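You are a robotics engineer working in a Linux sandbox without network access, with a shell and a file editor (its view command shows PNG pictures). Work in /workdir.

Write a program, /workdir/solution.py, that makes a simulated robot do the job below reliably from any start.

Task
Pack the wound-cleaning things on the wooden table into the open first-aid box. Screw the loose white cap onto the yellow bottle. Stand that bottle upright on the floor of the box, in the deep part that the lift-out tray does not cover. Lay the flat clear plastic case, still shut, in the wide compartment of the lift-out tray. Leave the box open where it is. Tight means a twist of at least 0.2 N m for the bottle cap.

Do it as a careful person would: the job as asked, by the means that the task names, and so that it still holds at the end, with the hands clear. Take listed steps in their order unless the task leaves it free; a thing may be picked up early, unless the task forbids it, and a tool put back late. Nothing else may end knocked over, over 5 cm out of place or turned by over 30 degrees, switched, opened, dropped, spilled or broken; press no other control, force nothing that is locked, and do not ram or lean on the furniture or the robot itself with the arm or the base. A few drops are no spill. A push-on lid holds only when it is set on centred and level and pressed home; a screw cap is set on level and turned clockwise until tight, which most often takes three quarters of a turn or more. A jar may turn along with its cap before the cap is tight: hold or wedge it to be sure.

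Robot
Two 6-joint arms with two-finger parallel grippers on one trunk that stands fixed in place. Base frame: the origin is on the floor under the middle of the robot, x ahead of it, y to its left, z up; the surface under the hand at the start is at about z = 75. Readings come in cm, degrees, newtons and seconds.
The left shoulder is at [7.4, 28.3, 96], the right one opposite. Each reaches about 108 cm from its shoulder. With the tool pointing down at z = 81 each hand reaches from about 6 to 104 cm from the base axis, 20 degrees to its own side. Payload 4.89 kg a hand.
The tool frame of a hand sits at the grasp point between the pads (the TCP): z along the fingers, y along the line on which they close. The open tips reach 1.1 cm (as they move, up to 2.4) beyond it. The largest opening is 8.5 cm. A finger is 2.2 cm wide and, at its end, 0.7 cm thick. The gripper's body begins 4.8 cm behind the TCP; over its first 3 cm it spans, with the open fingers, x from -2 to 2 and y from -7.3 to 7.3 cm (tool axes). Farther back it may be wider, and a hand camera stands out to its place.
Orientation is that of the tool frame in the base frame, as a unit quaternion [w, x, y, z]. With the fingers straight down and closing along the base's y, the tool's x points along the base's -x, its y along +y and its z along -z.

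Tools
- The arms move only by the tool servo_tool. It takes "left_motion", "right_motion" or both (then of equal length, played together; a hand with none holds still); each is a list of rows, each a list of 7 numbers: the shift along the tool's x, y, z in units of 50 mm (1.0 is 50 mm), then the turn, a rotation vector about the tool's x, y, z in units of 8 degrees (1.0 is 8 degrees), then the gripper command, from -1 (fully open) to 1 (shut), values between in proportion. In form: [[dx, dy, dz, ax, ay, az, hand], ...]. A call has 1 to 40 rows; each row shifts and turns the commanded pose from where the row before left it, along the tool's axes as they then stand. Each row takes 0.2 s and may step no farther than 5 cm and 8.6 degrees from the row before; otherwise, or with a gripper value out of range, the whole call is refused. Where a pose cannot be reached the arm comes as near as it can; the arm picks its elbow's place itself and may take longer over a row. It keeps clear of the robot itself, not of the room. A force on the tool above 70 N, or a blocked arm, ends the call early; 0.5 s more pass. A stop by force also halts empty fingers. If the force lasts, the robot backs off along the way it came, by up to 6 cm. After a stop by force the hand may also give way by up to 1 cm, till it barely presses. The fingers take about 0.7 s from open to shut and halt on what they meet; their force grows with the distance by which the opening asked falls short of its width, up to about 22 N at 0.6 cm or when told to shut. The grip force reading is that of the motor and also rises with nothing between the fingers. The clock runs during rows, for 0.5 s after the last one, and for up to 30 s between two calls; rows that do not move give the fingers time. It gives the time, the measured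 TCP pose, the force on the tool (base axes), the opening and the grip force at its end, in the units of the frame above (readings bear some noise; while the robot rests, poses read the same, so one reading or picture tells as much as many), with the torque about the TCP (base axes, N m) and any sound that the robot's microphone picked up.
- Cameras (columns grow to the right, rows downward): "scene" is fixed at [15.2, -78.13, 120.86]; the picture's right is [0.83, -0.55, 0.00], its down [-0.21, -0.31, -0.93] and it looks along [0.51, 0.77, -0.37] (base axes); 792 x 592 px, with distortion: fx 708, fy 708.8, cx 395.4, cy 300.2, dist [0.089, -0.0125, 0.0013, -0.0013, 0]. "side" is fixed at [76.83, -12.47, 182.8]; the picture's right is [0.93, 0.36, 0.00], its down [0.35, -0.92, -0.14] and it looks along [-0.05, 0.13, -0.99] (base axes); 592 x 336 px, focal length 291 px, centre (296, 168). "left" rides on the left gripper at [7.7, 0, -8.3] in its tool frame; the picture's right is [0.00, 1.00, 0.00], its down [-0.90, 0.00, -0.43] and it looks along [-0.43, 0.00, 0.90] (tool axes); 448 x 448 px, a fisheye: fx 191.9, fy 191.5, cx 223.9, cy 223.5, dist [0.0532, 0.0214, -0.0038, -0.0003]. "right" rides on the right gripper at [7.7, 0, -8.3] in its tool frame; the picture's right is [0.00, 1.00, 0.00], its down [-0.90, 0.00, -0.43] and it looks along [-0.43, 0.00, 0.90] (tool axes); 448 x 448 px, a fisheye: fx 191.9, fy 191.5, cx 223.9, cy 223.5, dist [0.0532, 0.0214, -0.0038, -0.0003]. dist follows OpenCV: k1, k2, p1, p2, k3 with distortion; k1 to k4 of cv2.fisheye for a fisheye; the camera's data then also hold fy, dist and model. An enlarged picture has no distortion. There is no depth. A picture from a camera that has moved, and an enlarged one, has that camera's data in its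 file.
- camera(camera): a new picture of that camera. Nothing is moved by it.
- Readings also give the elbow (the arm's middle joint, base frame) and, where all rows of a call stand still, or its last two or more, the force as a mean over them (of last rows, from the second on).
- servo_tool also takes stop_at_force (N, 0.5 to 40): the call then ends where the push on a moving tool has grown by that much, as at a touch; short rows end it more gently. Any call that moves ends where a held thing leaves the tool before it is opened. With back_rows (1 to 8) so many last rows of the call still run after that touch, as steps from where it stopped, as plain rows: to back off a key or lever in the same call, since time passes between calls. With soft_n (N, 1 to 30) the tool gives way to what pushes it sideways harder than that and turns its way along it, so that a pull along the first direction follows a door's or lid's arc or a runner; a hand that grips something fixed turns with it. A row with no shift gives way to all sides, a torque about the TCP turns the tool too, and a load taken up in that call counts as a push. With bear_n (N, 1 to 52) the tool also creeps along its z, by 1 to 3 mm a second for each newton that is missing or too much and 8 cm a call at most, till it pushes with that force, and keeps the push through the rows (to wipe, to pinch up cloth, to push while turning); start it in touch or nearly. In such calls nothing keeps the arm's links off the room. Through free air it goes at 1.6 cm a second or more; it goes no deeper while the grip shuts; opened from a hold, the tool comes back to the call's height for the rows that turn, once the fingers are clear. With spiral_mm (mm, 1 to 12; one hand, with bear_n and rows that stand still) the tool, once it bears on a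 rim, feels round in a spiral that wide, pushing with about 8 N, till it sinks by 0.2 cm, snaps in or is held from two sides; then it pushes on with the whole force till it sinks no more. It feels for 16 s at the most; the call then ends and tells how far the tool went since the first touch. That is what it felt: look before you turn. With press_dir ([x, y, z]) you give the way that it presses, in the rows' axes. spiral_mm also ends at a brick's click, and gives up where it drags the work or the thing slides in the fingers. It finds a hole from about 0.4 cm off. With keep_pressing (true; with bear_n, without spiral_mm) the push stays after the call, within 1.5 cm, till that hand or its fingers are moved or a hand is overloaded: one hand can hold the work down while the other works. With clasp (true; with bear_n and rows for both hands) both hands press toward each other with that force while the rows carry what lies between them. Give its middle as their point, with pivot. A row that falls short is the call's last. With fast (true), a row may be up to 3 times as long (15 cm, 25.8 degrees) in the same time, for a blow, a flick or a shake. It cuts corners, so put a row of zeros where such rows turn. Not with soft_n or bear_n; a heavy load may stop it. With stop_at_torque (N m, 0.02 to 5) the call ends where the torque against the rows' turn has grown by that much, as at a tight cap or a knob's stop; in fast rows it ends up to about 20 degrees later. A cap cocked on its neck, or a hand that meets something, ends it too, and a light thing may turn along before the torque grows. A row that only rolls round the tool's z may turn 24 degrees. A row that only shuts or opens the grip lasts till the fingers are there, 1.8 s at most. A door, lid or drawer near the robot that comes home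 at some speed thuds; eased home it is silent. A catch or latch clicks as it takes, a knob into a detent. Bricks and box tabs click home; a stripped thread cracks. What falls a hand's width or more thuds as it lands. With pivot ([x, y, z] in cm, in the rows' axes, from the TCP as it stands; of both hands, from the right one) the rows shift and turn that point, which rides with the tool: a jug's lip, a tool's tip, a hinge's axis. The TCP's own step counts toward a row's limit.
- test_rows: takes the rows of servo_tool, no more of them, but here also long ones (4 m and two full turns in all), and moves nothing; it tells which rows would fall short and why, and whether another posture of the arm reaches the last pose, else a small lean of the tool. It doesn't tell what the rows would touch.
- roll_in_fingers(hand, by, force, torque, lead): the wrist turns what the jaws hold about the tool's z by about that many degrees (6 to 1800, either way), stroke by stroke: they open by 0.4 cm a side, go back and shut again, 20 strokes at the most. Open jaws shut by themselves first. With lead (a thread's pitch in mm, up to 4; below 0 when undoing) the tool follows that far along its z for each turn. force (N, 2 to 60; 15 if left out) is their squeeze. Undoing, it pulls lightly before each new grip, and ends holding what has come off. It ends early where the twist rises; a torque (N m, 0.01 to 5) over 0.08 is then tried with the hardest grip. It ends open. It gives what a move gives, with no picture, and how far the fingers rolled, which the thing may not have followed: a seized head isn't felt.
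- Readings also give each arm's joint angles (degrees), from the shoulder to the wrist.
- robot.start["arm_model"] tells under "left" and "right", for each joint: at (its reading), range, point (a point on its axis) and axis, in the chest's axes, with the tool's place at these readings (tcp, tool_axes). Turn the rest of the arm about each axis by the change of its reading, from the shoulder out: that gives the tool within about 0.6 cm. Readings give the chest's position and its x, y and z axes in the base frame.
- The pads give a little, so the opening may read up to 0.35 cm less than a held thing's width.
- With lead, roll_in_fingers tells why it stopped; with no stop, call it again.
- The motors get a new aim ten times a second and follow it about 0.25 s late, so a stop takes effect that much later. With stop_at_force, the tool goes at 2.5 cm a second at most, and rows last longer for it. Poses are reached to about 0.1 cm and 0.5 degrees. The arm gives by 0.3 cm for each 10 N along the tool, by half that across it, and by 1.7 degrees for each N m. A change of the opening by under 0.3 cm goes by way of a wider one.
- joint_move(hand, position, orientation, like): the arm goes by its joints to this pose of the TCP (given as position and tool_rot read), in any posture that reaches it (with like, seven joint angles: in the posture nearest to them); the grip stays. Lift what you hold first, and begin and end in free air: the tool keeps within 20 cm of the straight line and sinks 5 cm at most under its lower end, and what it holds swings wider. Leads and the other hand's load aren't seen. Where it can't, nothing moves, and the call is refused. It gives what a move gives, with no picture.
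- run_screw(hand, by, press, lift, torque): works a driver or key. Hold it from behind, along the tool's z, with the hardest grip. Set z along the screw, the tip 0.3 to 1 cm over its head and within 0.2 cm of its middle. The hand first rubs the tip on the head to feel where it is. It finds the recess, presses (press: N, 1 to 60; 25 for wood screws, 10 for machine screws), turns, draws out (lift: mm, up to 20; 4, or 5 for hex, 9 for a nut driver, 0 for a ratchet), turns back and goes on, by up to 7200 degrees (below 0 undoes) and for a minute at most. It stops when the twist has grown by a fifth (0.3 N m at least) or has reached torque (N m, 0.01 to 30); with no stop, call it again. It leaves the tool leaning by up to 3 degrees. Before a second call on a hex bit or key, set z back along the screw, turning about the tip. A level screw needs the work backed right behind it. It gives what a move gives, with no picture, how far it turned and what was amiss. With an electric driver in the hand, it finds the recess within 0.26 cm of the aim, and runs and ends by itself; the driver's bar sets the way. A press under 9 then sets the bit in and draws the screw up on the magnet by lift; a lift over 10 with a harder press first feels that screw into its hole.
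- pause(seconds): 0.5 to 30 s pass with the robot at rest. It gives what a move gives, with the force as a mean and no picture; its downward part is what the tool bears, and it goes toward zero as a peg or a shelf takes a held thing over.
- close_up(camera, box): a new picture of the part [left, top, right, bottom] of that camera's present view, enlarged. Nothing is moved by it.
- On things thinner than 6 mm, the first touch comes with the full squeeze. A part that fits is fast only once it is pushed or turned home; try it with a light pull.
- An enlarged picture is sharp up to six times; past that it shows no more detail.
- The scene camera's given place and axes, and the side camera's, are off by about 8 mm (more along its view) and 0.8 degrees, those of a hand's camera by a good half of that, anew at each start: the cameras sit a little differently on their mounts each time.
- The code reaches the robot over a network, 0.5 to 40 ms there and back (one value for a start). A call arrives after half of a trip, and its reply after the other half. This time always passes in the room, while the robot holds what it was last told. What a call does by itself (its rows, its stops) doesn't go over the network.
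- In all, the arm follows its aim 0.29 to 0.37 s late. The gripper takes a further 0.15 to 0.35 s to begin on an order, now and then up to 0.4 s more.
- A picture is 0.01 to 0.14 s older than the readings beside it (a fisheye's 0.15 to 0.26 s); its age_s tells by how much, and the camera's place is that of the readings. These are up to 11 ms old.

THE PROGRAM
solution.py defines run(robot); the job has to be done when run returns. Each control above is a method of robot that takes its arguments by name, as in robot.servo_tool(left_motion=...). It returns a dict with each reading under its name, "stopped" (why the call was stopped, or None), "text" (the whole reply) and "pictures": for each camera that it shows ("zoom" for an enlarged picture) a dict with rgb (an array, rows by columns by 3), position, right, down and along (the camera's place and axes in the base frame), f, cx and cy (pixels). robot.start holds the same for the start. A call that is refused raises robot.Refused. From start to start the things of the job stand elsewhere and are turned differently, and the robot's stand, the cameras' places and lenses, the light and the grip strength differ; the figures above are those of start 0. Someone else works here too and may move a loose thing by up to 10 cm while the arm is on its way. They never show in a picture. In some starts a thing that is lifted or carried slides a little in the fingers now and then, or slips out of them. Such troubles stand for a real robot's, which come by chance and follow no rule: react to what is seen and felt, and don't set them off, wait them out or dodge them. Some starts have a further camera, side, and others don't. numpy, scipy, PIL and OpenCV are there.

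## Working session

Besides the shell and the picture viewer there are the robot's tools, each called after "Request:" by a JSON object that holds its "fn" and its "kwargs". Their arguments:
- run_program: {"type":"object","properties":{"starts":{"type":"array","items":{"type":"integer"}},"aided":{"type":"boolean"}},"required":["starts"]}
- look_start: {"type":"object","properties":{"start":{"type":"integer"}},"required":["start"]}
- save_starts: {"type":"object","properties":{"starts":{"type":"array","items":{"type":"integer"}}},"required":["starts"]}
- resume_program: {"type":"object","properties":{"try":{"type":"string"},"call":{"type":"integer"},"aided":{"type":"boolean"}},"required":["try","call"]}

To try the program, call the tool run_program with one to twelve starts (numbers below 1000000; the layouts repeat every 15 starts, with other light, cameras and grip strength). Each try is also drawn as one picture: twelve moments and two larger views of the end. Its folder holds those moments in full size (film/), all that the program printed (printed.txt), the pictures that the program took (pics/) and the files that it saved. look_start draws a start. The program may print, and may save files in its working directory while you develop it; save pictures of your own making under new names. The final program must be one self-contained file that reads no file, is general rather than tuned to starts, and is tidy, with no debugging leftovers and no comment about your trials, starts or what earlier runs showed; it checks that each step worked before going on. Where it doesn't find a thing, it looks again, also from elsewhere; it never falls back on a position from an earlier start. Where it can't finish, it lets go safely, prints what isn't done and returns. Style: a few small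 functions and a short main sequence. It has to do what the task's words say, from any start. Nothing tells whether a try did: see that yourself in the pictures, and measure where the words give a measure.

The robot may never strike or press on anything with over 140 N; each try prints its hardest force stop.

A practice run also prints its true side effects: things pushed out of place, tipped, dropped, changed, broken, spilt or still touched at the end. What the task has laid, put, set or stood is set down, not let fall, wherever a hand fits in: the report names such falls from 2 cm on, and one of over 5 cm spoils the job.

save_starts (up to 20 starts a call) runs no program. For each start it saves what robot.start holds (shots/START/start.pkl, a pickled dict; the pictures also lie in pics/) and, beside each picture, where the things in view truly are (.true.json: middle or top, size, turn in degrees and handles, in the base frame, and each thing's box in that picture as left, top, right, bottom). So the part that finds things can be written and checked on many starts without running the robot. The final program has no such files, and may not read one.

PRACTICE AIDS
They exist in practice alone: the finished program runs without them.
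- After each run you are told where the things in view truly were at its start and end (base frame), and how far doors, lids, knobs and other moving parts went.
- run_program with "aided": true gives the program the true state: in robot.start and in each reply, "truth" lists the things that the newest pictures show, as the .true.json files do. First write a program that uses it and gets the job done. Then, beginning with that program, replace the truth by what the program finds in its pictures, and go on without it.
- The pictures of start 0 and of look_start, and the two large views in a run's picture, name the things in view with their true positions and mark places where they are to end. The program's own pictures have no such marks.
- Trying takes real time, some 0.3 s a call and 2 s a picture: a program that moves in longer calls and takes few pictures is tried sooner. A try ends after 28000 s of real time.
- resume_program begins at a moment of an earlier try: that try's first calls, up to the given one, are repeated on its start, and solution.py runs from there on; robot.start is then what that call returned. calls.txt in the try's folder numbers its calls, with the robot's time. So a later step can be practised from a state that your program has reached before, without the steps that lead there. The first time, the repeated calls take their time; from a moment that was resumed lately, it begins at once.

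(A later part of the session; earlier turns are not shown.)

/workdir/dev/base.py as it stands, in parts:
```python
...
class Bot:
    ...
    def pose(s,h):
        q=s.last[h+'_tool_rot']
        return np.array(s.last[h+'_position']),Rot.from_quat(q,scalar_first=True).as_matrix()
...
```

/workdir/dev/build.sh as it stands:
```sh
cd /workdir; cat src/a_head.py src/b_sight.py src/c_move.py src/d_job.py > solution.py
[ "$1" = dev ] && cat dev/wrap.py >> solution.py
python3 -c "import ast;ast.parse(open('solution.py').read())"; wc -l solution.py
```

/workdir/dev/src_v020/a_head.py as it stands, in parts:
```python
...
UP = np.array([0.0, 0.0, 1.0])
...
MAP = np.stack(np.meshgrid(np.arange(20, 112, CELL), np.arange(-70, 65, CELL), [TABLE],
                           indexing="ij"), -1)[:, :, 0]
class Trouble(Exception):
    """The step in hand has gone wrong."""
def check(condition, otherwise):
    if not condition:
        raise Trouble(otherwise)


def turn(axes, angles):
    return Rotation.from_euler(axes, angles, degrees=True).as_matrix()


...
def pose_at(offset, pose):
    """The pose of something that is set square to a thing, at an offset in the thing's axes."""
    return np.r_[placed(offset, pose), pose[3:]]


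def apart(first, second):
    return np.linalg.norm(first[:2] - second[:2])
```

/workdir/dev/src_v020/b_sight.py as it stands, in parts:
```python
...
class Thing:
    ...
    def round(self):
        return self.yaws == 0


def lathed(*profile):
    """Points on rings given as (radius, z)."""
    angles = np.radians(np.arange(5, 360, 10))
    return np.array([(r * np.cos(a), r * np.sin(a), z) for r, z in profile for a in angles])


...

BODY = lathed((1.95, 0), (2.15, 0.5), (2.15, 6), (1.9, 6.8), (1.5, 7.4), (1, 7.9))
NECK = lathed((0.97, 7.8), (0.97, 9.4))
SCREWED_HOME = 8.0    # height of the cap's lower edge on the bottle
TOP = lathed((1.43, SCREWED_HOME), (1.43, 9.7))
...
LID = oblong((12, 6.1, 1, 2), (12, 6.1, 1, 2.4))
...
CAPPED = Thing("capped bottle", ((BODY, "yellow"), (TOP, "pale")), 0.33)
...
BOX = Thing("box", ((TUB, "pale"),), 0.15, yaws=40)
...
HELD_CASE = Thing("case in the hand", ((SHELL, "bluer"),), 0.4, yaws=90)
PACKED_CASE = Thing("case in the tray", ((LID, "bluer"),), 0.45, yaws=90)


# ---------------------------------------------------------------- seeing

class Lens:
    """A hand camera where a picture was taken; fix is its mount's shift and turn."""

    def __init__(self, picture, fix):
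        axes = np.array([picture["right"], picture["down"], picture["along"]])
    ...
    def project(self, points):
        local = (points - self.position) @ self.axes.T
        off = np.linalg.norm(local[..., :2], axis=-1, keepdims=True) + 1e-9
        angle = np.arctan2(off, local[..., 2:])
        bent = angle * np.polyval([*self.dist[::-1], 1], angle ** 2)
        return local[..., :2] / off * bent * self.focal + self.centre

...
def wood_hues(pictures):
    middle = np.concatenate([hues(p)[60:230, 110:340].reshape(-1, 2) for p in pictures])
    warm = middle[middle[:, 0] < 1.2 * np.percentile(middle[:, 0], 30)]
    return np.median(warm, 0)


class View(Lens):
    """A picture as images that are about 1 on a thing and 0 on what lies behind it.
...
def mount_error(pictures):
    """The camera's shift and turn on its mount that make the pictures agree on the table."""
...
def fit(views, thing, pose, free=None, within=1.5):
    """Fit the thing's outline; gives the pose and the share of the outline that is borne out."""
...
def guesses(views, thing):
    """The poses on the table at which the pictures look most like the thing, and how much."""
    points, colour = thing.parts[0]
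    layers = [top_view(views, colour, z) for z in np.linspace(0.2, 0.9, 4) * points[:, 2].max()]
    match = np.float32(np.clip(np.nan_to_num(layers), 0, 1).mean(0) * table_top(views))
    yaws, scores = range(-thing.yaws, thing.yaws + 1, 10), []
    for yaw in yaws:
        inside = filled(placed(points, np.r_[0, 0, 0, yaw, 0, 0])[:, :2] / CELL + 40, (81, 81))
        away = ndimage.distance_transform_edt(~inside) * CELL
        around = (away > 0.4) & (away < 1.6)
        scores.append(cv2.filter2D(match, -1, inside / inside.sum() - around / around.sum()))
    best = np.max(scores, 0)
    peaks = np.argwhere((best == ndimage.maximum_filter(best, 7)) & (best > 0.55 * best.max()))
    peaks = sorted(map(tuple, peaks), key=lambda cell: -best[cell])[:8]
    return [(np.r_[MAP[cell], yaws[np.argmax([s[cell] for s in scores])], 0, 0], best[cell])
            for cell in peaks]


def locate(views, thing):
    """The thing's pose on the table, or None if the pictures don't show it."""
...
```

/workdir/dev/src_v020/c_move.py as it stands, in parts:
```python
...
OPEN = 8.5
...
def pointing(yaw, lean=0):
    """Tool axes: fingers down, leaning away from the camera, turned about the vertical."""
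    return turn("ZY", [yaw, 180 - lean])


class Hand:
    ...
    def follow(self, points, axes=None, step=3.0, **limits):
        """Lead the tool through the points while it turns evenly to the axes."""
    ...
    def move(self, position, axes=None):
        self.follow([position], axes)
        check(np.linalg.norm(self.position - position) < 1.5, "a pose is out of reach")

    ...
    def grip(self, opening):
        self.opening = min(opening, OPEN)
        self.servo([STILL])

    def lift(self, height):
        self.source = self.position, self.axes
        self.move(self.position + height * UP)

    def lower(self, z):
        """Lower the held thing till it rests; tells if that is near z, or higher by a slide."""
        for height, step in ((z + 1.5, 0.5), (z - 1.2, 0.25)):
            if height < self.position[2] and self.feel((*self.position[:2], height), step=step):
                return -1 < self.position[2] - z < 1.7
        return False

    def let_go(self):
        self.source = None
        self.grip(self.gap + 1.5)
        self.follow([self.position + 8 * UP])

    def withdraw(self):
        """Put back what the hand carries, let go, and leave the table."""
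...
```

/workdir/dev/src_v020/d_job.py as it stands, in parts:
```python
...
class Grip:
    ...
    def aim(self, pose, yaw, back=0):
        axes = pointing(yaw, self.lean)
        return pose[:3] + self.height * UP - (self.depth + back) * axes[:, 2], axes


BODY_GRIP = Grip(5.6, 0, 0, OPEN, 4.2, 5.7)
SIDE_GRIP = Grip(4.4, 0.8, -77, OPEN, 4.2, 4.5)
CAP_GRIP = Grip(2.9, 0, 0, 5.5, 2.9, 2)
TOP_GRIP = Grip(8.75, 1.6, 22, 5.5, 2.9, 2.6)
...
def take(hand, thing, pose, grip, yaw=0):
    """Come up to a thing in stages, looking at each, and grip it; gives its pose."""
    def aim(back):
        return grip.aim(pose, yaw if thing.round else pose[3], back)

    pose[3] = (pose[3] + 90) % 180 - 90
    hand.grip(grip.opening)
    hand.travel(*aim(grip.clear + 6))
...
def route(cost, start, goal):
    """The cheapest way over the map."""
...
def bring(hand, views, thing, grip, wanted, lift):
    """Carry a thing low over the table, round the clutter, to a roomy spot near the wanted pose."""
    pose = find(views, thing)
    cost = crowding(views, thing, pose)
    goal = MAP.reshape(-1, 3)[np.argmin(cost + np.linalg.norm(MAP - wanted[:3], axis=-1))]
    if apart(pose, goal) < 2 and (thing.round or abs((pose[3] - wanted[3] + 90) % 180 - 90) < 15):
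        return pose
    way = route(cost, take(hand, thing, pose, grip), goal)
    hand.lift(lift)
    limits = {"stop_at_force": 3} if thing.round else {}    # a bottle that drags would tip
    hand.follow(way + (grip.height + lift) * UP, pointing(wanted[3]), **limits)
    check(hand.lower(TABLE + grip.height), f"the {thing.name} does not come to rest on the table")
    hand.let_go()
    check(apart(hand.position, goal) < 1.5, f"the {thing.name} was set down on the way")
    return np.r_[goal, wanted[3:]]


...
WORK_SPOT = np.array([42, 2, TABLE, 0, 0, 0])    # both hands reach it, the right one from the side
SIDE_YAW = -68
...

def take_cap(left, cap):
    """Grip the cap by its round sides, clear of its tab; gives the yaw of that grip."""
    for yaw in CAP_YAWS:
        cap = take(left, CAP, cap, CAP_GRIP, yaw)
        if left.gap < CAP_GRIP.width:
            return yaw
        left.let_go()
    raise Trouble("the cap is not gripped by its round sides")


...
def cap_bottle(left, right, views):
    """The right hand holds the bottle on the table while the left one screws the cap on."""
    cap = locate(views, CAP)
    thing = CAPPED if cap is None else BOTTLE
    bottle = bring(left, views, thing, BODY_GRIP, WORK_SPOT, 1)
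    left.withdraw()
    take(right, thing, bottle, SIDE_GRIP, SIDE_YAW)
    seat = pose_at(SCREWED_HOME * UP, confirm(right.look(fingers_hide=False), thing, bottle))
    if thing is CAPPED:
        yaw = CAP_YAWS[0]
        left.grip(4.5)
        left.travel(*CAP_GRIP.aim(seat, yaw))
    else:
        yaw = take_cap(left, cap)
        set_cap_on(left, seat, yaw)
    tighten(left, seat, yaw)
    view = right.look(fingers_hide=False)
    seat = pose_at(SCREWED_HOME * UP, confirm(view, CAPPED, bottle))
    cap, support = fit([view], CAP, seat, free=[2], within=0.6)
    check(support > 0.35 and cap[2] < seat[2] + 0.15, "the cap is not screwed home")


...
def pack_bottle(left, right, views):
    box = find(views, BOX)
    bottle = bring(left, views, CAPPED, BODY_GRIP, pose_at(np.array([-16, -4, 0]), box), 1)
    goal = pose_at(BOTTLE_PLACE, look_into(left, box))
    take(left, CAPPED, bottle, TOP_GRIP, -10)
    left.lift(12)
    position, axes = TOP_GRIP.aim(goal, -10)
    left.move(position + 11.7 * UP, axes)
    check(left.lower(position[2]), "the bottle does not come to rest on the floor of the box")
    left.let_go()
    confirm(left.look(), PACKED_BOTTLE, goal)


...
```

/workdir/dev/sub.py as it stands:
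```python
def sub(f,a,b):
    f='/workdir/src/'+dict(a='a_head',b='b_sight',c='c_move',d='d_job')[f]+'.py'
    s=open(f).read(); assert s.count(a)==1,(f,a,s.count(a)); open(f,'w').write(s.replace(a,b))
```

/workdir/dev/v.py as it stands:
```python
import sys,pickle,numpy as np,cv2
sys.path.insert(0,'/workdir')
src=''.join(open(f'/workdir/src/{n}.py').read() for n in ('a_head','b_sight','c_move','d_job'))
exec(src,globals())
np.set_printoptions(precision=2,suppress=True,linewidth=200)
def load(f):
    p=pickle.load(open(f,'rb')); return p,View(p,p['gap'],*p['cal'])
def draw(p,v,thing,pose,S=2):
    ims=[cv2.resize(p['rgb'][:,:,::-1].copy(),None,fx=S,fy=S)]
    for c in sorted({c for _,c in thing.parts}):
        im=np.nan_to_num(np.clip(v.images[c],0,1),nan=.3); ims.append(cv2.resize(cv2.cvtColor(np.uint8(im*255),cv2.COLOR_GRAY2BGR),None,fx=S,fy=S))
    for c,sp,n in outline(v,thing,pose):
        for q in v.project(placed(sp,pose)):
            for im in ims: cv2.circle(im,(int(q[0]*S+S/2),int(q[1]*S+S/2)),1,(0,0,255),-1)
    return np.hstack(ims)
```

```bash
cd /workdir; cat dev/wrap.py; echo ------; cat dev/events.py; echo -----; cat dev/surv.py; echo ----; sed -n 1,60p dev/kin.py; ls runs | tr '\n' ' '
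```

```text
# ======== dev logging wrapper
import pickle, time as _time
np.set_printoptions(precision=2,suppress=True,linewidth=200)
LOG=open('log.txt','w'); TR={}; CNT=[0]
def log(*a): print(*a,file=LOG,flush=True)
NM={'bottle':'antiseptic bottle','capped bottle':'antiseptic bottle','bottle in the box':'antiseptic bottle','cap':'bottle cap','case':'clear plastic case','case in the hand':'clear plastic case','case in the tray':'clear plastic case','box':'first-aid box'}
def _tr(n):
    t=TR.get(n); return '' if not t else f"{n.split()[-1]}{t['centre'][:2]} z{t['foot_top_z'][0]} y{t['yaw']:.0f} t{t['tilt']}"
def _upd(rep):
    for t in rep.get('truth',[]):
        if t['name']=='bottle cap' and 'centre' in t and t['centre'][2]>84.5 and t['centre'][1]<-5 and t['centre'][0]>80: continue
        TR[t['name']]=t
_call=Hand.call
def call(self,control,**a):
    _call(self,control,**a); r=self.readings; _upd(r)
    if control=='servo_tool':
        R=self.axes; lim={k:v for k,v in a.items() if 'motion' not in k}
        log(f"{r['time']:6.1f} {self.side[0]} n{len(a[self.side+'_motion'])}",self.position,f"yaw{np.degrees(np.arctan2(-R[0,1],R[1,1])):.0f} gap{self.gap}",'F',self.reading('wrist_force'),'T',self.reading('torque'),f"j6 {self.reading('joint angles')[6]:.0f}",lim or '',(r['stopped'] or '')[:75],*( [_tr(n) for n in ('antiseptic bottle','bottle cap','clear plastic case')] if self.opening==0 and TR else []))
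        extra=[l[:200] for l in r['text'].split('\n') if l.strip() and not l.startswith(('left','right','chest','time','stopped'))]
        if extra: log('       TEXT',extra)
    if control=='camera':
        CNT[0]+=1; pickle.dump(dict(r['pictures'][self.side],T=dict(TR),tcp=(self.position,self.axes),hand=self.side,gap=float(self.gap),cal=self.calibration),open(f'{CNT[0]:03d}_{self.side}.pkl','wb'))
Hand.call=call
_fit=fit
def fit(views,thing,pose,free=None,within=1.5):
    p,s=_fit(views,thing,pose,free,within)
    if len(views)==1 or s>thing.doubt: log(f'   FIT#{CNT[0]} {thing.name} x{len(views)}',p,f'sup {s:.2f} d{apart(p,pose):.2f}',_tr(NM[thing.name]))
    return p,s
_route=route
def route(cost,start,wanted):
    w=_route(cost,start,wanted); c=[cost[int(round((p[0]-MAP[0,0,0])/CELL)),int(round((p[1]-MAP[0,0,1])/CELL))] for p in w]
    log('   ROUTE',start[:2],'->',w[-1,:2],'wanted',wanted[:2],'least room %.1f'%(8-np.sqrt((max(c)-1)/3)))
    im=cv2.cvtColor(np.uint8((8-np.sqrt((cost-1)/3))*30),cv2.COLOR_GRAY2BGR)
    for p in w: im[int(round((p[0]-MAP[0,0,0])/CELL)),int(round((p[1]-MAP[0,0,1])/CELL))]=(0,0,255)
    cv2.imwrite(f'route{CNT[0]:03d}.png',im[::-1,::-1]); return w
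route=route
_init=Trouble.__init__
def _ti(self,*a): log('TROUBLE',*a); _init(self,*a)
Trouble.__init__=_ti
------
import sys,re,numpy as np
for f in sys.argv[1:]:
    last=None
    for l in open(f):
        m=re.match(r'\s+held (\w+) \[(.*?)\] yaw (\S+) tilt (\S+) z \[(.*?),.*t (\S+) gap',l)
        if m:
            v=np.array(m[2].split(),float)
            if last and last[0]==m[1] and np.linalg.norm(v-last[1])>.3: print(f.split('/')[1],'slid',m[1],(v-last[1]).round(1),'tilt',m[4],'z',last[2],m[5],'t',m[6])
            last=m[1],v,m[5]
        elif ' gap ' in l[:10] or l.startswith('right gap') or 'SLIP' in l: last=None
        if 'MOVED' in l and ('76.1]' in l or '79.7]' in l or '75.9]' in l): print(f.split('/')[1],l.strip()[:120])
-----
exec(open('/workdir/dev/v.py').read())
import glob,re
def surveys(pat,kind):
    "(dir, last picture number) of the surveys in which this kind was searched"
    out=[]
    for lg in sorted(glob.glob(pat+'/log.txt')):
        out+=sorted({(lg[:-8],int(m)) for m in re.findall(r'FIT#(\d+) '+kind+' x10',open(lg).read())})
    return out
def views_of(d,n):
    ps=[pickle.load(open(glob.glob(f'{d}/{k:03d}_*.pkl')[0],'rb')) for k in range(n-9,n+1)]
    cal={}
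    for f in sorted(glob.glob(d+'/*.pkl'))[10:]:
        p=pickle.load(open(f,'rb'))
        if p['cal'] is not None: cal[p['hand']]=p['cal']
        if len(cal)==2: break
    vs=[View(p,OPEN,*cal[p['hand']]) for p in ps]
    for v,p in zip(vs,ps): v.rgb=p['rgb']
    return vs,ps[-1]['T']
----
import numpy as np, pickle
from scipy.spatial.transform import Rotation as Rot
from scipy.optimize import least_squares
class Arm:
    def __init__(s, start, hand):
        m=start['arm_model'][hand]; s.m=m
        s.at=np.array(m['at']); s.rng=np.array(m['range']); s.pt=np.array(m['point'])+start['chest position']; s.ax=np.array(m['axis'])
        s.tcp=np.array(m['tcp'])+start['chest position']; s.R=np.array(m['tool_axes']).T
    def fk(s,q,pts=False):
        R=np.eye(3); t=np.zeros(3); P=[]
        for i in range(7):
            P.append(R@s.pt[i]+t)
            if i==2: continue
            r=Rot.from_rotvec(s.ax[i]/np.linalg.norm(s.ax[i])*np.radians(q[i]-s.at[i])).as_matrix()
            t=t+R@(s.pt[i]-r@s.pt[i]); R=R@r
        return (R@s.tcp+t,R@s.R,P) if pts else (R@s.tcp+t,R@s.R)
    def ik(s,p,R,q0=None):
        q0=s.at if q0 is None else np.array(q0)
        idx=[0,1,3,4,5,6]
        def f(x):
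            q=q0.copy(); q[idx]=x; a,b=s.fk(q)
            return np.r_[a-p,20*Rot.from_matrix(b@R.T).as_rotvec()]
        r=least_squares(f,q0[idx],bounds=(s.rng[idx,0],s.rng[idx,1]))
        q=q0.copy(); q[idx]=r.x
        return q,np.linalg.norm(r.fun)
def down(yaw=0,lean=0):
    return Rot.from_euler('ZY',[yaw,180-lean],degrees=True).as_matrix()
if __name__=='__main__':
    np.set_printoptions(precision=1,suppress=True)
    st=pickle.load(open('/workdir/shots/0/start.pkl','rb'))
    L=Arm(st,'left'); Rr=Arm(st,'right')
    print(down(0,20))
    for name,p in [('tray',(95.3,16.4,90)),('tray',(95.3,16.4,85)),('tray',(90.3,21.4,90)),('well',(95.6,3.3,97)),('well',(93,4,97)),('well',(90.6,8.3,97))]:
        for lean in (0,10,15,20,25,30):
            q,e=L.ik(np.array(p),down(0,lean)); print(name,p,lean,q,round(e,2))
    for yaw in (30,45,60,75,90):
        q,e=Rr.ik(np.array([55,10,80]),down(yaw,80)); print('hold',yaw,q,round(e,2),np.array(Rr.fk(q,True)[2])[3:].round(0).tolist())
002_start0 003_start0 003_start4 003_start7 003_start8 004_start0 004_start4 004_start7 005_start0 005_start7 006_start0 007_start0 008_start0 009_start6 010_start0 010_start6 011_start1 011_start2 011_start3 012_start10 012_start11 012_start12 012_start13 012_start14 012_start4 012_start5 012_start7 012_start8 012_start9 013_start15 014_start16 014_start17 014_start18 014_start19 014_start20 014_start21 014_start22 015_start21 015_start23 015_start24 015_start25 015_start26 015_start27 015_start28 015_start29 016_start25 016_start27 016_start28 016_start29 017_start30 017_start31 017_start32 017_start33 017_start34 017_start35 017_start36 017_start37 017_start38 017_start39 017_start40 017_start41 018_start42 018_start43 018_start44 018_start45 018_start46 018_start47 018_start48 018_start49 018_start50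 018_start51 018_start52 018_start53 020_start51 020_start54 020_start55 020_start56 020_start57 020_start58 020_start59 020_start60 020_start61 020_start62 020_start63 020_start64 
```

```bash
cd /workdir; python3 dev/events.py runs/01[1-3]_*/log.txt runs/01[1-3]_*/printed.txt 2>/dev/null | grep -v MOVED | head -40; echo; for d in runs/01[4-7]_*; do echo "$d: $(grep TROUBLE $d/log.txt | sed 's/TROUBLE //' | cut -c1-40 | tr '\n' ';')"; done | grep -v ': $'; grep -h -B1 "slipped" runs/01[4-7]_*/log.txt | grep -v TROUBLE | cut -c1-330 | grep -v '^--'
```

```text
011_start2 slid bottle [0.5 0.  0.5] tilt 5 z 75.6 74.9 t 213.2
011_start2 slid case [ 0.  -0.  -0.6] tilt 0 z 78.1 78.7 t 261.8
011_start2 slid case [ 3.3 -0.   2.6] tilt 0 z 78.2 75.0 t 299.5
011_start3 slid bottle [-0.4 -0.1  0.2] tilt 0 z 75.4 75.0 t 69.9
011_start3 slid case [-0.3 -2.   3.2] tilt 0 z 78.1 75.0 t 234.4
012_start12 slid case [ 0.   0.  -0.3] tilt 0 z 78.3 78.6 t 252.3
012_start13 slid case [-0.1  0.  -0.4] tilt 1 z 77.7 78.1 t 258.5
012_start13 slid case [ 9.9 -3.4  1.2] tilt 0 z 78.3 75.0 t 290.8
012_start14 slid bottle [0.4 0.4 0.3] tilt 10 z 75.5 74.9 t 195.8
012_start14 slid bottle [ 1.5 -0.5 -0.6] tilt 22 z 74.9 74.5 t 198.7
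012_start14 slid case [-0.  -0.  -0.4] tilt 0 z 78.4 78.5 t 237.4
012_start14 slid case [0.3 0.  0.4] tilt 2 z 77.7 77.4 t 275.5

runs/014_start19: the case is not seen where it should be;
runs/014_start20: the case is not seen where it should be;
runs/014_start21: a pose is out of reach;a pose is out of reach;
runs/014_start22: the case is not seen where it should be;the thing has slipped from the fingers;
runs/015_start21: the case is not seen where it should be;
runs/015_start24: the capped bottle does not come to rest ;
runs/015_start25: the bottle does not come to rest on the ;the cap does not go onto the neck;
runs/015_start27: the capped bottle does not come to rest ;the capped bottle does not come to rest ;the capped bottle does not come to rest ;the capped bottle does not come to rest ;the capped bottle is not seen where it s;the capped bottle is not found;too many tries;
runs/015_start28: the capped bottle does not come to rest ;the thing has slipped from the fingers;the thing has slipped from the fingers;the thing has slipped from the fingers;
runs/015_start29: the bottle does not come to rest on the ;the capped bottle is not seen where it s;the capped bottle is not seen where it s;the capped bottle is not seen where it s;the capped bottle is not seen where it s;the capped bottle is not seen where it s;too many tries;
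runs/016_start25: the thing has slipped from the fingers;
runs/016_start27: the thing has slipped from the fingers;the case is not seen where it should be;
runs/016_start29: the capped bottle was set down on the wa;the case is not seen where it should be;
runs/017_start32: the case is not seen where it should be;
runs/017_start36: the case is not seen where it should be;the thing has slipped from the fingers;the case in the hand is not seen where i;
runs/017_start40: the capped bottle was set down on the wa;
runs/017_start41: the case is not seen where it should be;
 516.4 r n27 [49.55  5.93 80.91] yaw18 gap0.0 F [-0.9 -1.2  1. ] T [ 0.12 -0.09  0.01] j6 18  stopped in row 20 (right hand): the held thing left the tool; the commanded bottle[84.2, 8.4] z75.3 y-123 t0 cap[84.2, 8.3] z83.3 y-90 t0 case[43.9, -4.3] z75.0 y30 t0
 518.6 r n29 [ 49.64 -18.56  80.66] yaw12 gap0.0 F [ 1.   0.  -0.8] T [ 0.02 -0.03 -0.03] j6 1  stopped in row 16 (right hand): the held thing left the tool; the commanded bottle[89.4, 3.2] z75.3 y-76 t0 cap[89.4, 3.1] z83.3 y-51 t0 case[50.3, -31.3] z75.0 y-163 t0
 604.4 r n19 [51.03 -6.09 80.73] yaw9 gap0.01 F [-0.3  0.1 -0.3] T [-0.07 -0.01 -0.03] j6 16  stopped in row 11 (right hand): the held thing left the tool; the commanded bottle[89.4, 3.2] z75.3 y-76 t0 cap[89.4, 3.1] z83.3 y-51 t0 case[50.4, -19.4] z75.0 y-163 t0
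 695.7 r n16 [69.4   7.52 80.78] yaw1 gap0.02 F [-0.7 -0.3  0.5] T [ 0.01 -0.01  0.01] j6 27  stopped in row 16 (right hand): the held thing left the tool; the commanded bottle[89.4, 3.2] z75.3 y-76 t0 cap[89.4, 3.1] z83.3 y-51 t0 case[69.2, 6.9] z75.0 y-177 t0
 430.5 r n19 [ 49.89 -10.28  80.72] yaw-49 gap0.03 F [ 0.3 -0.3 -0.1] T [-0.04 -0.01  0.05] j6 70  stopped in row 8 (right hand): the held thing left the tool; the commanded  bottle[89.6, 8.1] z75.3 y-127 t0 cap[89.6, 8.0] z83.3 y-85 t0 case[52.2, -22.6] z75.0 y114 t0
 473.4 l n6 [74.14  7.45 90.12] yaw1 gap0.0 F [ 0.5 -0.1  0.1] T [-0.01  0.    0.01] j6 19  stopped in row 6 (left hand): the held thing left the tool; the commanded p bottle[93.7, 3.2] z75.3 y1 t0 cap[93.7, 3.1] z83.3 y-87 t0 case[74.4, 7.5] z75.0 y-179 t0
 537.3 r n26 [74.57 12.58 80.52] yaw1 gap0.02 F [-0.4  0.8  0. ] T [ 0.01  0.   -0.02] j6 29  stopped in row 26 (right hand): the held thing left the tool; the commanded bottle[94.0, 8.3] z75.3 y-77 t0 cap[94.0, 8.2] z83.3 y-81 t0 case[73.8, 12.8] z75.0 y176 t0
```

```bash
cd /workdir; cat > dev/us.py <<'E'
"surveys of unaided run dirs"
exec(open('/workdir/dev/v.py').read())
import json,glob
from PIL import Image
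def pic(f):
    p=json.load(open(f[:-4]+'.json')); p['rgb']=np.array(Image.open(f).convert('RGB')); p['n']=f.split('/')[-1][:-4]; return p
def usurveys(d):
    P=[pic(f) for f in sorted(glob.glob(d+'/pics/*.png')) if ('left' in f.split('/')[-1] or 'right' in f.split('/')[-1]) and '000_' not in f.split('/')[-1]]
    out=[];cal={};i=0
    while i+10<=len(P):
        g=P[i:i+10]
        if all(p['position'][2]>102.3 for p in g) and all('left' in p['n'] for p in g[:5]) and all('right' in p['n'] for p in g[5:]):
            if not cal: cal={k:(mount_error(h),wood_hues(h)) for k,h in (('l',g[:5]),('r',g[5:]))}
            vs=[View(p,OPEN,*cal[p['n'][4]]) for p in g]
            for v,p in zip(vs,g): v.rgb=p['rgb']; v.p=p
            out.append(vs); i+=10
        else: i+=1
    return out
def cands(views,thing):
    within = max(1.5, thing.parts[0][0][:, :2].max() / 3)
    r=[(*fit(views,thing,g,within=within),l) for g,l in guesses(views,thing)]
    return sorted(r,key=lambda t:-t[1]*t[2])
E
cat > dev/t63.py <<'E'
exec(open('/workdir/dev/us.py').read())
import time
def lying(p): return (p-4.4*UP)@turn("Y",-90).T+2.15*UP
F1=Thing('f',((lying(BODY),'yellow'),(lying(TOP),'pale')),.33,yaws=180)
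F2=Thing('f',((lying(BODY),'yellow'),),.33,yaws=180)
S=usurveys('/workdir/runs/020_start63')
for k,vs in enumerate(S):
    if k>7: break
    for nm,t in (('CAPPED',CAPPED),('F1',F1),('F2',F2)):
        t0=time.time(); c=cands(vs,t)
        print(k,nm,' | '.join(f"{p[[0,1,3]].round(1)} s{s:.2f} l{l:.2f}" for p,s,l in c[:2]),f'{time.time()-t0:.1f}s', ('flip %.2f'%fit(vs,t,c[0][0]+(0,0,0,180,0,0))[1]) if t is not CAPPED else '')
vs=S[3]; p=cands(vs,F1)[0][0]
ims=[]
for v in (vs[1],vs[4],vs[6]):
    im=draw(v.p,v,F1,p,S=4); c=(v.project(p[:3])*4).astype(int); W=448*4
    ims.append(np.hstack([im[max(c[1]-150,0):max(c[1]-150,0)+300,j*W+max(c[0]-200,0):j*W+max(c[0]-200,0)+400] for j in range(3)]))
cv2.imwrite('/workdir/dev/o.png',np.vstack(ims))
E
python3 dev/t63.py
```

```text
0 CAPPED [56.5 28.1  0. ] s0.58 l0.49 0.6s 
0 F1 [ 56.2  28.8 108.6] s0.37 l0.63 | [ 83.7  28.2 -92.3] s0.26 l0.43 1.8s flip 0.63
0 F2 [ 56.2  28.9 109.4] s0.69 l0.63 | [ 83.8  27.7 -98.3] s0.37 l0.43 1.4s flip 0.70
1 CAPPED [55.5 26.4  0. ] s0.69 l0.58 0.6s 
1 F1 [ 55.2  28.9 -82.8] s0.34 l0.62 | [ 84.1  28.6 -53.4] s0.26 l0.42 1.7s flip 0.28
1 F2 [ 55.2  28.9 -82.9] s0.37 l0.62 | [ 84.   27.8 -86.3] s0.31 l0.42 1.4s flip 0.47
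2 CAPPED [42.1  1.9  0. ] s0.74 l0.38 0.6s 
2 F1 [  41.3    1.5 -159. ] s0.30 l0.45 | [ 83.9  28.4 -81.2] s0.28 l0.43 1.6s flip 0.49
2 F2 [  40.8    1.3 -158.7] s0.41 l0.45 | [ 83.9  27.6 -96.6] s0.36 l0.43 1.4s flip 0.46
3 CAPPED [69.5 -2.1  0. ] s0.25 l0.34 0.8s 
3 F1 [  71.1    0.1 -126.5] s0.44 l0.57 | [ 83.8  28.5 -46. ] s0.27 l0.41 1.8s flip 0.67
3 F2 [  70.9   -0.  -126.7] s0.53 l0.57 | [ 84.   27.7 -86.2] s0.32 l0.41 1.5s flip 0.63
4 CAPPED [69.2 -2.2  0. ] s0.26 l0.42 | [70.4  0.6  0. ] s0.27 l0.38 1.1s 
4 F1 [69.8 -1.7 55.8] s0.65 l0.63 | [ 84.3  28.6 -83.3] s0.29 l0.44 1.6s flip 0.41
4 F2 [69.9 -1.6 54.9] s0.62 l0.63 | [ 84.3  28.5 -83.7] s0.31 l0.44 1.3s flip 0.55
5 CAPPED [69.3 -2.7  0. ] s0.29 l0.32 | [71.5  0.4  0. ] s0.31 l0.27 1.1s 
5 F1 [  70.6   -0.7 -130.1] s0.41 l0.58 | [ 83.7  28.4 -81.7] s0.35 l0.42 1.6s flip 0.60
5 F2 [  70.6   -0.6 -129.7] s0.51 l0.58 | [ 83.8  27.5 -87.6] s0.38 l0.42 1.4s flip 0.62
6 CAPPED [69.4 -2.3  0. ] s0.35 l0.36 | [86.  26.3  0. ] s0.17 l0.22 1.0s 
6 F1 [69.9 -1.7 54.3] s0.73 l0.63 | [ 84.1  28.4 -84.6] s0.29 l0.47 1.6s flip 0.53
6 F2 [70.  -1.6 52.1] s0.69 l0.63 | [ 84.3  27.9 -84.8] s0.34 l0.47 1.3s flip 0.60
7 CAPPED [70.2 -1.7  0. ] s0.23 l0.35 | [71.2  0.   0. ] s0.29 l0.28 1.1s 
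7 F1 [69.8 -1.7 56.1] s0.64 l0.61 | [ 83.8  28.4 -80.5] s0.30 l0.43 1.6s flip 0.44
7 F2 [69.9 -1.5 55.5] s0.60 l0.61 | [ 83.8  27.6 -97.9] s0.35 l0.43 1.3s flip 0.47
```

View /workdir/dev/o.png

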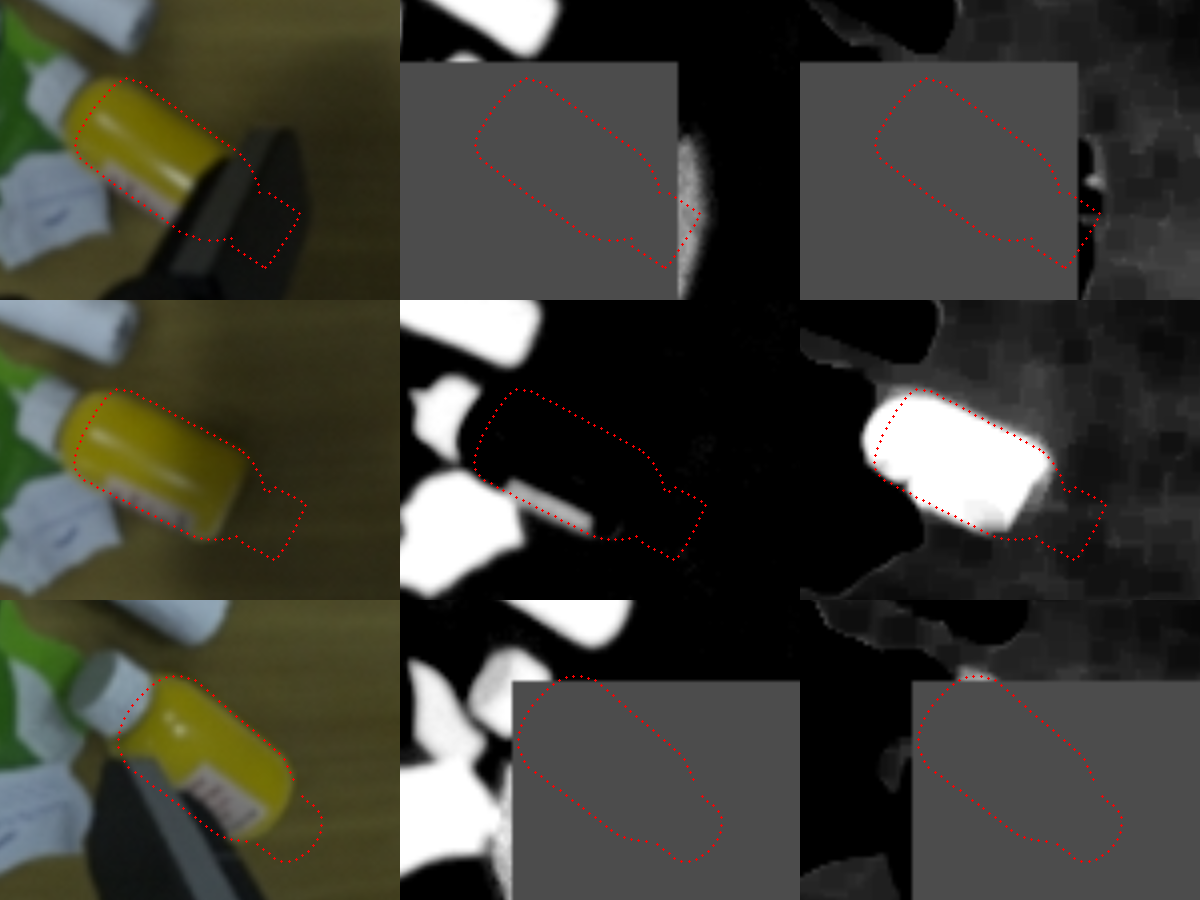

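```bash
cd /workdir; python3 - <<'E'
exec(open('/workdir/dev/sub.py').read())
sub('a','''PACKED_CASE = Thing("case in the tray", ((LID, "bluer"),), 0.45, yaws=90)
''','''PACKED_CASE = Thing("case in the tray", ((LID, "bluer"),), 0.45, yaws=90)


def fallen(bottle):
    """The bottle as it lies on the table with its top towards -x."""
    parts = tuple(((points - WAIST * UP) @ turn("Y", 90) + RADIUS * UP, colour)
                  for points, colour in bottle.parts)
    return Thing(f"fallen {bottle.name}", parts, 0.5, yaws=180)
''')
sub('a','''BODY = lathed((1.95, 0), (2.15, 0.5), (2.15, 6), (1.9''','''RADIUS, WAIST = 2.15, 4.4    # of the bottle, and the height at which it is gripped from the side
BODY = lathed((1.95, 0), (RADIUS, 0.5), (RADIUS, 6), (1.9''')
sub('a','''SCREWED_HOME = 8.0    # height''','''SCREWED_HOME = 8.0           # height''')
sub('b','''    return [(np.r_[MAP[cell], yaws[np.argmax([s[cell] for s in scores])], 0, 0], best[cell])
            for cell in peaks]
''','''    ends = (0, 180) if thing.yaws == 180 else (0,)
    return [(np.r_[MAP[cell], yaws[np.argmax([s[cell] for s in scores])] + end, 0, 0], best[cell])
            for cell in peaks for end in ends]
''')
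sub('c','''SIDE_GRIP = Grip(4.4, 0.8, -77, OPEN, 4.2, 4.5)
''','''SIDE_GRIP = Grip(WAIST, 0.8, -77, OPEN, 4.2, 4.5)
FALLEN_GRIP = Grip(2.9, 0, 0, 6.5, 4.2, 3.8)
TILTING_GRIP = Grip(RADIUS, 0.8, 13, OPEN, 4.2, 3.8)    # the side grip, a quarter turn earlier
''')
sub('c','''        return grip.aim(pose, yaw if thing.round else pose[3], back)

    pose[3] = (pose[3] + 90) % 180 - 90
''','''        return grip.aim(pose, yaw if thing.round else pose[3] - half_turns, back)

    half_turns = 180 * round((pose[3] - yaw) / 180)    # a long thing is gripped either way round
''')
sub('c','''    if apart(pose, goal) < 2 and (thing.round or abs((pose[3] - wanted[3] + 90) % 180 - 90) < 15):
        return pose
    way = route(cost, take(hand, thing, pose, grip), goal)
    hand.lift(lift)
    limits = {"stop_at_force": 3} if thing.round else {}    # a bottle that drags would tip
    hand.follow(way + (grip.height + lift) * UP, pointing(wanted[3]), **limits)
''','''    askew = 0 if thing.round else (wanted[3] - pose[3] + thing.yaws) % (2 * thing.yaws) - thing.yaws
    if apart(pose, goal) < 2 and abs(askew) < 15:
        return pose
    way = route(cost, take(hand, thing, pose, grip), goal)
    hand.lift(lift)
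    limits = {"stop_at_force": 3} if thing.round else {}    # a bottle that drags would tip
    hand.follow(way + (grip.height + lift) * UP, turn("Z", askew) @ hand.axes, **limits)
''')
E
grep -n "askew" src/c_move.py
```

```text
Traceback (most recent call last):
  File "<stdin>", line 2, in <module>
  File "<string>", line 3, in sub
AssertionError: ('/workdir/src/a_head.py', 'PACKED_CASE = Thing("case in the tray", ((LID, "bluer"),), 0.45, yaws=90)\n', 0)
```

```bash
cd /workdir; tail -c 200 src/a_head.py; echo; echo ====; head -c 200 src/b_sight.py; grep -n "PACKED_CASE =" src/*.py; diff -r src dev/src_v020 && echo unchanged
```

```text
ng that is set square to a thing, at an offset in the thing's axes."""
    return np.r_[placed(offset, pose), pose[3:]]


def apart(first, second):
    return np.linalg.norm(first[:2] - second[:2])



====
# ---------------------------------------------------------------- shapes of the things

@dataclass(frozen=True)
class Thing:
    name: str
    parts: tuple      # convex parts, the largest first: (posrc/b_sight.py:42:PACKED_CASE = Thing("case in the tray", ((LID, "bluer"),), 0.45, yaws=90)
unchanged
```

```bash
cd /workdir; python3 - <<'E'
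exec(open('/workdir/dev/sub.py').read())
sub('b','''PACKED_CASE = Thing("case in the tray", ((LID, "bluer"),), 0.45, yaws=90)
''','''PACKED_CASE = Thing("case in the tray", ((LID, "bluer"),), 0.45, yaws=90)


def fallen(bottle):
    """The bottle as it lies on the table with its top towards -x."""
    parts = tuple(((points - WAIST * UP) @ turn("Y", 90) + RADIUS * UP, colour)
                  for points, colour in bottle.parts)
    return Thing(f"fallen {bottle.name}", parts, 0.5, yaws=180)
''')
sub('b','''BODY = lathed((1.95, 0), (2.15, 0.5), (2.15, 6), (1.9''','''RADIUS, WAIST = 2.15, 4.4    # of the bottle, and the height at which it is gripped from the side
BODY = lathed((1.95, 0), (RADIUS, 0.5), (RADIUS, 6), (1.9''')
sub('b','''SCREWED_HOME = 8.0    # height''','''SCREWED_HOME = 8.0           # height''')
sub('b','''    return [(np.r_[MAP[cell], yaws[np.argmax([s[cell] for s in scores])], 0, 0], best[cell])
            for cell in peaks]
''','''    ends = (0, 180) if thing.yaws == 180 else (0,)
    return [(np.r_[MAP[cell], yaws[np.argmax([s[cell] for s in scores])] + end, 0, 0], best[cell])
            for cell in peaks for end in ends]
''')
sub('c','''SIDE_GRIP = Grip(4.4, 0.8, -77, OPEN, 4.2, 4.5)
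''','''SIDE_GRIP = Grip(WAIST, 0.8, -77, OPEN, 4.2, 4.5)
FALLEN_GRIP = Grip(2.9, 0, 0, 6.5, 4.2, 3.8)
TILTING_GRIP = Grip(RADIUS, 0.8, 13, OPEN, 4.2, 3.8)    # a quarter turn short of the side grip
''')
sub('c','''        return grip.aim(pose, yaw if thing.round else pose[3], back)

    pose[3] = (pose[3] + 90) % 180 - 90
''','''        return grip.aim(pose, yaw if thing.round else pose[3] - half_turns, back)

    half_turns = 180 * round((pose[3] - yaw) / 180)    # a long thing is gripped either way round
''')
sub('c','''    if apart(pose, goal) < 2 and (thing.round or abs((pose[3] - wanted[3] + 90) % 180 - 90) < 15):
        return pose
    way = route(cost, take(hand, thing, pose, grip), goal)
    hand.lift(lift)
    limits = {"stop_at_force": 3} if thing.round else {}    # a bottle that drags would tip
    hand.follow(way + (grip.height + lift) * UP, pointing(wanted[3]), **limits)
''','''    askew = 0 if thing.round else (wanted[3] - pose[3] + thing.yaws) % (2 * thing.yaws) - thing.yaws
    if apart(pose, goal) < 2 and abs(askew) < 15:
        return pose
    way = route(cost, take(hand, thing, pose, grip, -askew / 2), goal)
    hand.lift(lift)
    limits = {"stop_at_force": 3} if thing.round else {}    # a bottle that drags would tip
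    hand.follow(way + (grip.height + lift) * UP, turn("Z", askew) @ hand.axes, **limits)
''')
sub('d','''def take_cap(left, cap):''','''def stand_up(left, right, views, thing):
    """Bring a fallen bottle to the work spot, and tilt it onto its foot there."""
    bottle = bring(left, views, thing, FALLEN_GRIP, WORK_SPOT + (0, 0, 0, -90, 0, 0), 3.2)
    left.withdraw()
    position, axes = SIDE_GRIP.aim(take(right, thing, bottle, TILTING_GRIP, SIDE_YAW), SIDE_YAW)
    right.lift(3.5)
    right.move(position + 1.5 * UP, axes)
    check(right.lower(position[2]), "the bottle does not come to rest on its foot")
    right.let_go()


def bring_bottle(left, right, views, thing, wanted):
    if locate(views, thing) is None:
        stand_up(left, right, views, fallen(thing))
        raise Trouble("the bottle had fallen over")
    return bring(left, views, thing, BODY_GRIP, wanted, 1)


def take_cap(left, cap):''')
sub('d','bottle = bring(left, views, thing, BODY_GRIP, WORK_SPOT, 1)','bottle = bring_bottle(left, right, views, thing, WORK_SPOT)')
sub('d','bottle = bring(left, views, CAPPED, BODY_GRIP, pose_at(np.array([-16, -4, 0]), box), 1)','bottle = bring_bottle(left, right, views, CAPPED, pose_at(np.array([-16, -4, 0]), box))')
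E
cat > dev/t63.py <<'E'
exec(open('/workdir/dev/us.py').read())
S=usurveys('/workdir/runs/020_start63')
F=fallen(CAPPED)
print(F.parts[1][0].mean(0))
for k,vs in enumerate(S[3:]):
    print(k,' | '.join(f"{p[[0,1,3]].round(1)} s{s:.2f} l{l:.2f}" for p,s,l in cands(vs,F)[:3]), locate(vs,CAPPED))
print('bottle in the box; last survey of each run')
for d in sorted(glob.glob('/workdir/runs/020_start*')):
    if '63' in d: continue
    vs=usurveys(d)[-1]
    print(d[-2:],locate(vs,BOX)[:2],'CAPPED',' | '.join(f"{p[:2].round(1)} s{s:.2f} l{l:.2f}" for p,s,l in cands(vs,CAPPED)[:2]),' FALLEN',' | '.join(f"{p[:2].round(1)} s{s:.2f}" for p,s,l in sorted(cands(vs,F),key=lambda t:-t[1])[:1]))
E
python3 dev/t63.py
```

```text
[-4.45 -0.    2.15]
0 [69.8 -1.7 55.9] s0.66 l0.57 | [  71.1    0.1 -126.5] s0.44 l0.57 | [ 83.8  28.5 -46. ] s0.27 l0.41 None
1 [69.8 -1.7 55.8] s0.65 l0.63 | [ 70.6  -0.6 233.3] s0.40 l0.63 | [ 84.3  28.6 -83.3] s0.29 l0.44 None
2 [69.7 -1.7 55.9] s0.60 l0.58 | [  70.6   -0.7 -130.1] s0.41 l0.58 | [ 83.7  28.4 -81.7] s0.35 l0.42 None
3 [69.9 -1.7 54.3] s0.73 l0.63 | [ 71.1  -0.1 232.4] s0.53 l0.63 | [ 84.1  28.4 -84.6] s0.29 l0.47 [69.38 -2.34 75.    0.    0.    0.  ]
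4 [69.8 -1.7 56.1] s0.64 l0.61 | [ 70.8  -0.3 235.1] s0.41 l0.61 | [ 83.8  28.4 -80.5] s0.30 l0.43 None
5 [69.8 -1.8 55. ] s0.68 l0.57 | [  71.1    0.1 -127.6] s0.41 l0.57 | [ 83.7  28.5 -46.6] s0.29 l0.41 None
6 [69.8 -1.7 55.7] s0.64 l0.63 | [ 70.6  -0.5 233.6] s0.37 l0.63 | [ 84.3  28.7 -83.9] s0.31 l0.46 None
7 [69.7 -1.7 56.1] s0.63 l0.58 | [ 70.5  -0.6 231.3] s0.42 l0.58 | [ 83.7  28.4 -82. ] s0.34 l0.42 None
8 [69.9 -1.7 54.5] s0.74 l0.63 | [ 71.   -0.1 233.3] s0.53 l0.63 | [ 84.1  28.4 -85.5] s0.30 l0.47 [69.41 -2.33 75.    0.    0.    0.  ]
bottle in the box; last survey of each run
51 [95.41 13.78] CAPPED [89.7 35.9] s0.33 l0.17 | [102.6   7.4] s0.27 l0.20  FALLEN [99.1  7.7] s0.29
54 [85.42 18.67] CAPPED [84.7 13.6] s0.16 l0.33 | [79.1 38.9] s0.13 l0.21  FALLEN [87.7 13.8] s0.25
55 [90.48 13.72] CAPPED [84.9 35.2] s0.33 l0.17 | [98.5  6.1] s0.29 l0.19  FALLEN [83.4 32. ] s0.31
56 [90.45 13.52] CAPPED [84.9 35.2] s0.27 l0.20 | [89.7  8.3] s0.12 l0.17  FALLEN [83.4 31.9] s0.34
57 [95.41  8.73] CAPPED [89.  28.7] s0.20 l0.21 | [94.6  3. ] s0.11 l0.21  FALLEN [88.4 27. ] s0.36
58 [90.55  8.72] CAPPED [95.1  1.7] s0.27 l0.20 | [85. 30.] s0.25 l0.17  FALLEN [83.6 27. ] s0.28
59 [95.56  8.67] CAPPED [90.1 30.1] s0.28 l0.16 | [103.2   1.4] s0.24 l0.16  FALLEN [88.4 27.1] s0.29
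60 [90.3  13.67] CAPPED [84.7 35.4] s0.23 l0.20 | [95.1  8.1] s0.28 l0.13  FALLEN [83.2 32. ] s0.31
61 [90.46 13.7 ] CAPPED [84.  33.7] s0.21 l0.20 | [89.9  8.6] s0.11 l0.20  FALLEN [83.4 32. ] s0.33
62 [90.47 13.78] CAPPED [85.  35.1] s0.28 l0.21 | [89.9  8.6] s0.13 l0.19  FALLEN [83.4 32.1] s0.32
64 [85.39 13.56] CAPPED [84.8  7.4] s0.16 l0.33 | [79.  33.5] s0.21 l0.22  FALLEN [79.2 33.6] s0.24Traceback (most recent call last):
  File "<stdin>", line 21, in <module>
  File "<string>", line 3, in sub
AssertionError: ('/workdir/src/c_move.py', 'SIDE_GRIP = Grip(4.4, 0.8, -77, OPEN, 4.2, 4.5)\n', 0)
```

```bash
cd /workdir; cat > dev/sub.py <<'E'
import glob
def sub(*args):
    a,b=args[-2:]
    hits=[f for f in glob.glob('/workdir/src/*.py') if a in open(f).read()]
    assert len(hits)==1,(hits,a)
    s=open(hits[0]).read(); assert s.count(a)==1,(a,s.count(a)); open(hits[0],'w').write(s.replace(a,b))
E
python3 - <<'E'
exec(open('/workdir/dev/sub.py').read())
sub('''SIDE_GRIP = Grip(4.4, 0.8, -77, OPEN, 4.2, 4.5)
''','''SIDE_GRIP = Grip(WAIST, 0.8, -77, OPEN, 4.2, 4.5)
FALLEN_GRIP = Grip(2.9, 0, 0, 6.5, 4.2, 3.8)
TILTING_GRIP = Grip(RADIUS, 0.8, 13, OPEN, 4.2, 3.8)    # a quarter turn short of the side grip
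''')
sub('''        return grip.aim(pose, yaw if thing.round else pose[3], back)

    pose[3] = (pose[3] + 90) % 180 - 90
''','''        return grip.aim(pose, yaw if thing.round else pose[3] - half_turns, back)

    half_turns = 180 * round((pose[3] - yaw) / 180)    # a long thing is gripped either way round
''')
sub('''    if apart(pose, goal) < 2 and (thing.round or abs((pose[3] - wanted[3] + 90) % 180 - 90) < 15):
        return pose
    way = route(cost, take(hand, thing, pose, grip), goal)
    hand.lift(lift)
    limits = {"stop_at_force": 3} if thing.round else {}    # a bottle that drags would tip
    hand.follow(way + (grip.height + lift) * UP, pointing(wanted[3]), **limits)
''','''    askew = 0 if thing.round else (wanted[3] - pose[3] + thing.yaws) % (2 * thing.yaws) - thing.yaws
    if apart(pose, goal) < 2 and abs(askew) < 15:
        return pose
    way = route(cost, take(hand, thing, pose, grip, -askew / 2), goal)
    hand.lift(lift)
    limits = {"stop_at_force": 3} if thing.round else {}    # a bottle that drags would tip
    hand.follow(way + (grip.height + lift) * UP, turn("Z", askew) @ hand.axes, **limits)
''')
sub('''def take_cap(left, cap):''','''def stand_up(left, right, views, thing):
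    """Bring a fallen bottle to the work spot, and tilt it onto its foot there."""
    bottle = bring(left, views, thing, FALLEN_GRIP, WORK_SPOT + (0, 0, 0, -90, 0, 0), 3.2)
    left.withdraw()
    position, axes = SIDE_GRIP.aim(take(right, thing, bottle, TILTING_GRIP, SIDE_YAW), SIDE_YAW)
    right.lift(3.5)
    right.move(position + 1.5 * UP, axes)
    check(right.lower(position[2]), "the bottle does not come to rest on its foot")
    right.let_go()


def bring_bottle(left, right, views, thing, wanted):
    if locate(views, thing) is None:
        stand_up(left, right, views, fallen(thing))
        raise Trouble("the bottle had fallen over")
    return bring(left, views, thing, BODY_GRIP, wanted, 1)


def take_cap(left, cap):''')
sub('bottle = bring(left, views, thing, BODY_GRIP, WORK_SPOT, 1)','bottle = bring_bottle(left, right, views, thing, WORK_SPOT)')
sub('bottle = bring(left, views, CAPPED, BODY_GRIP, pose_at(np.array([-16, -4, 0]), box), 1)','bottle = bring_bottle(left, right, views, CAPPED, pose_at(np.array([-16, -4, 0]), box))')
E
sed -i "s/^NM={/NM={'fallen bottle':'antiseptic bottle','fallen capped bottle':'antiseptic bottle',/" dev/wrap.py
sh dev/build.sh dev; echo "
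STEPS=STEPS[1:]" >> solution.py; python3 -c "exec(open('dev/v.py').read()); print('ok')"
```

```text
782 solution.py
ok
```

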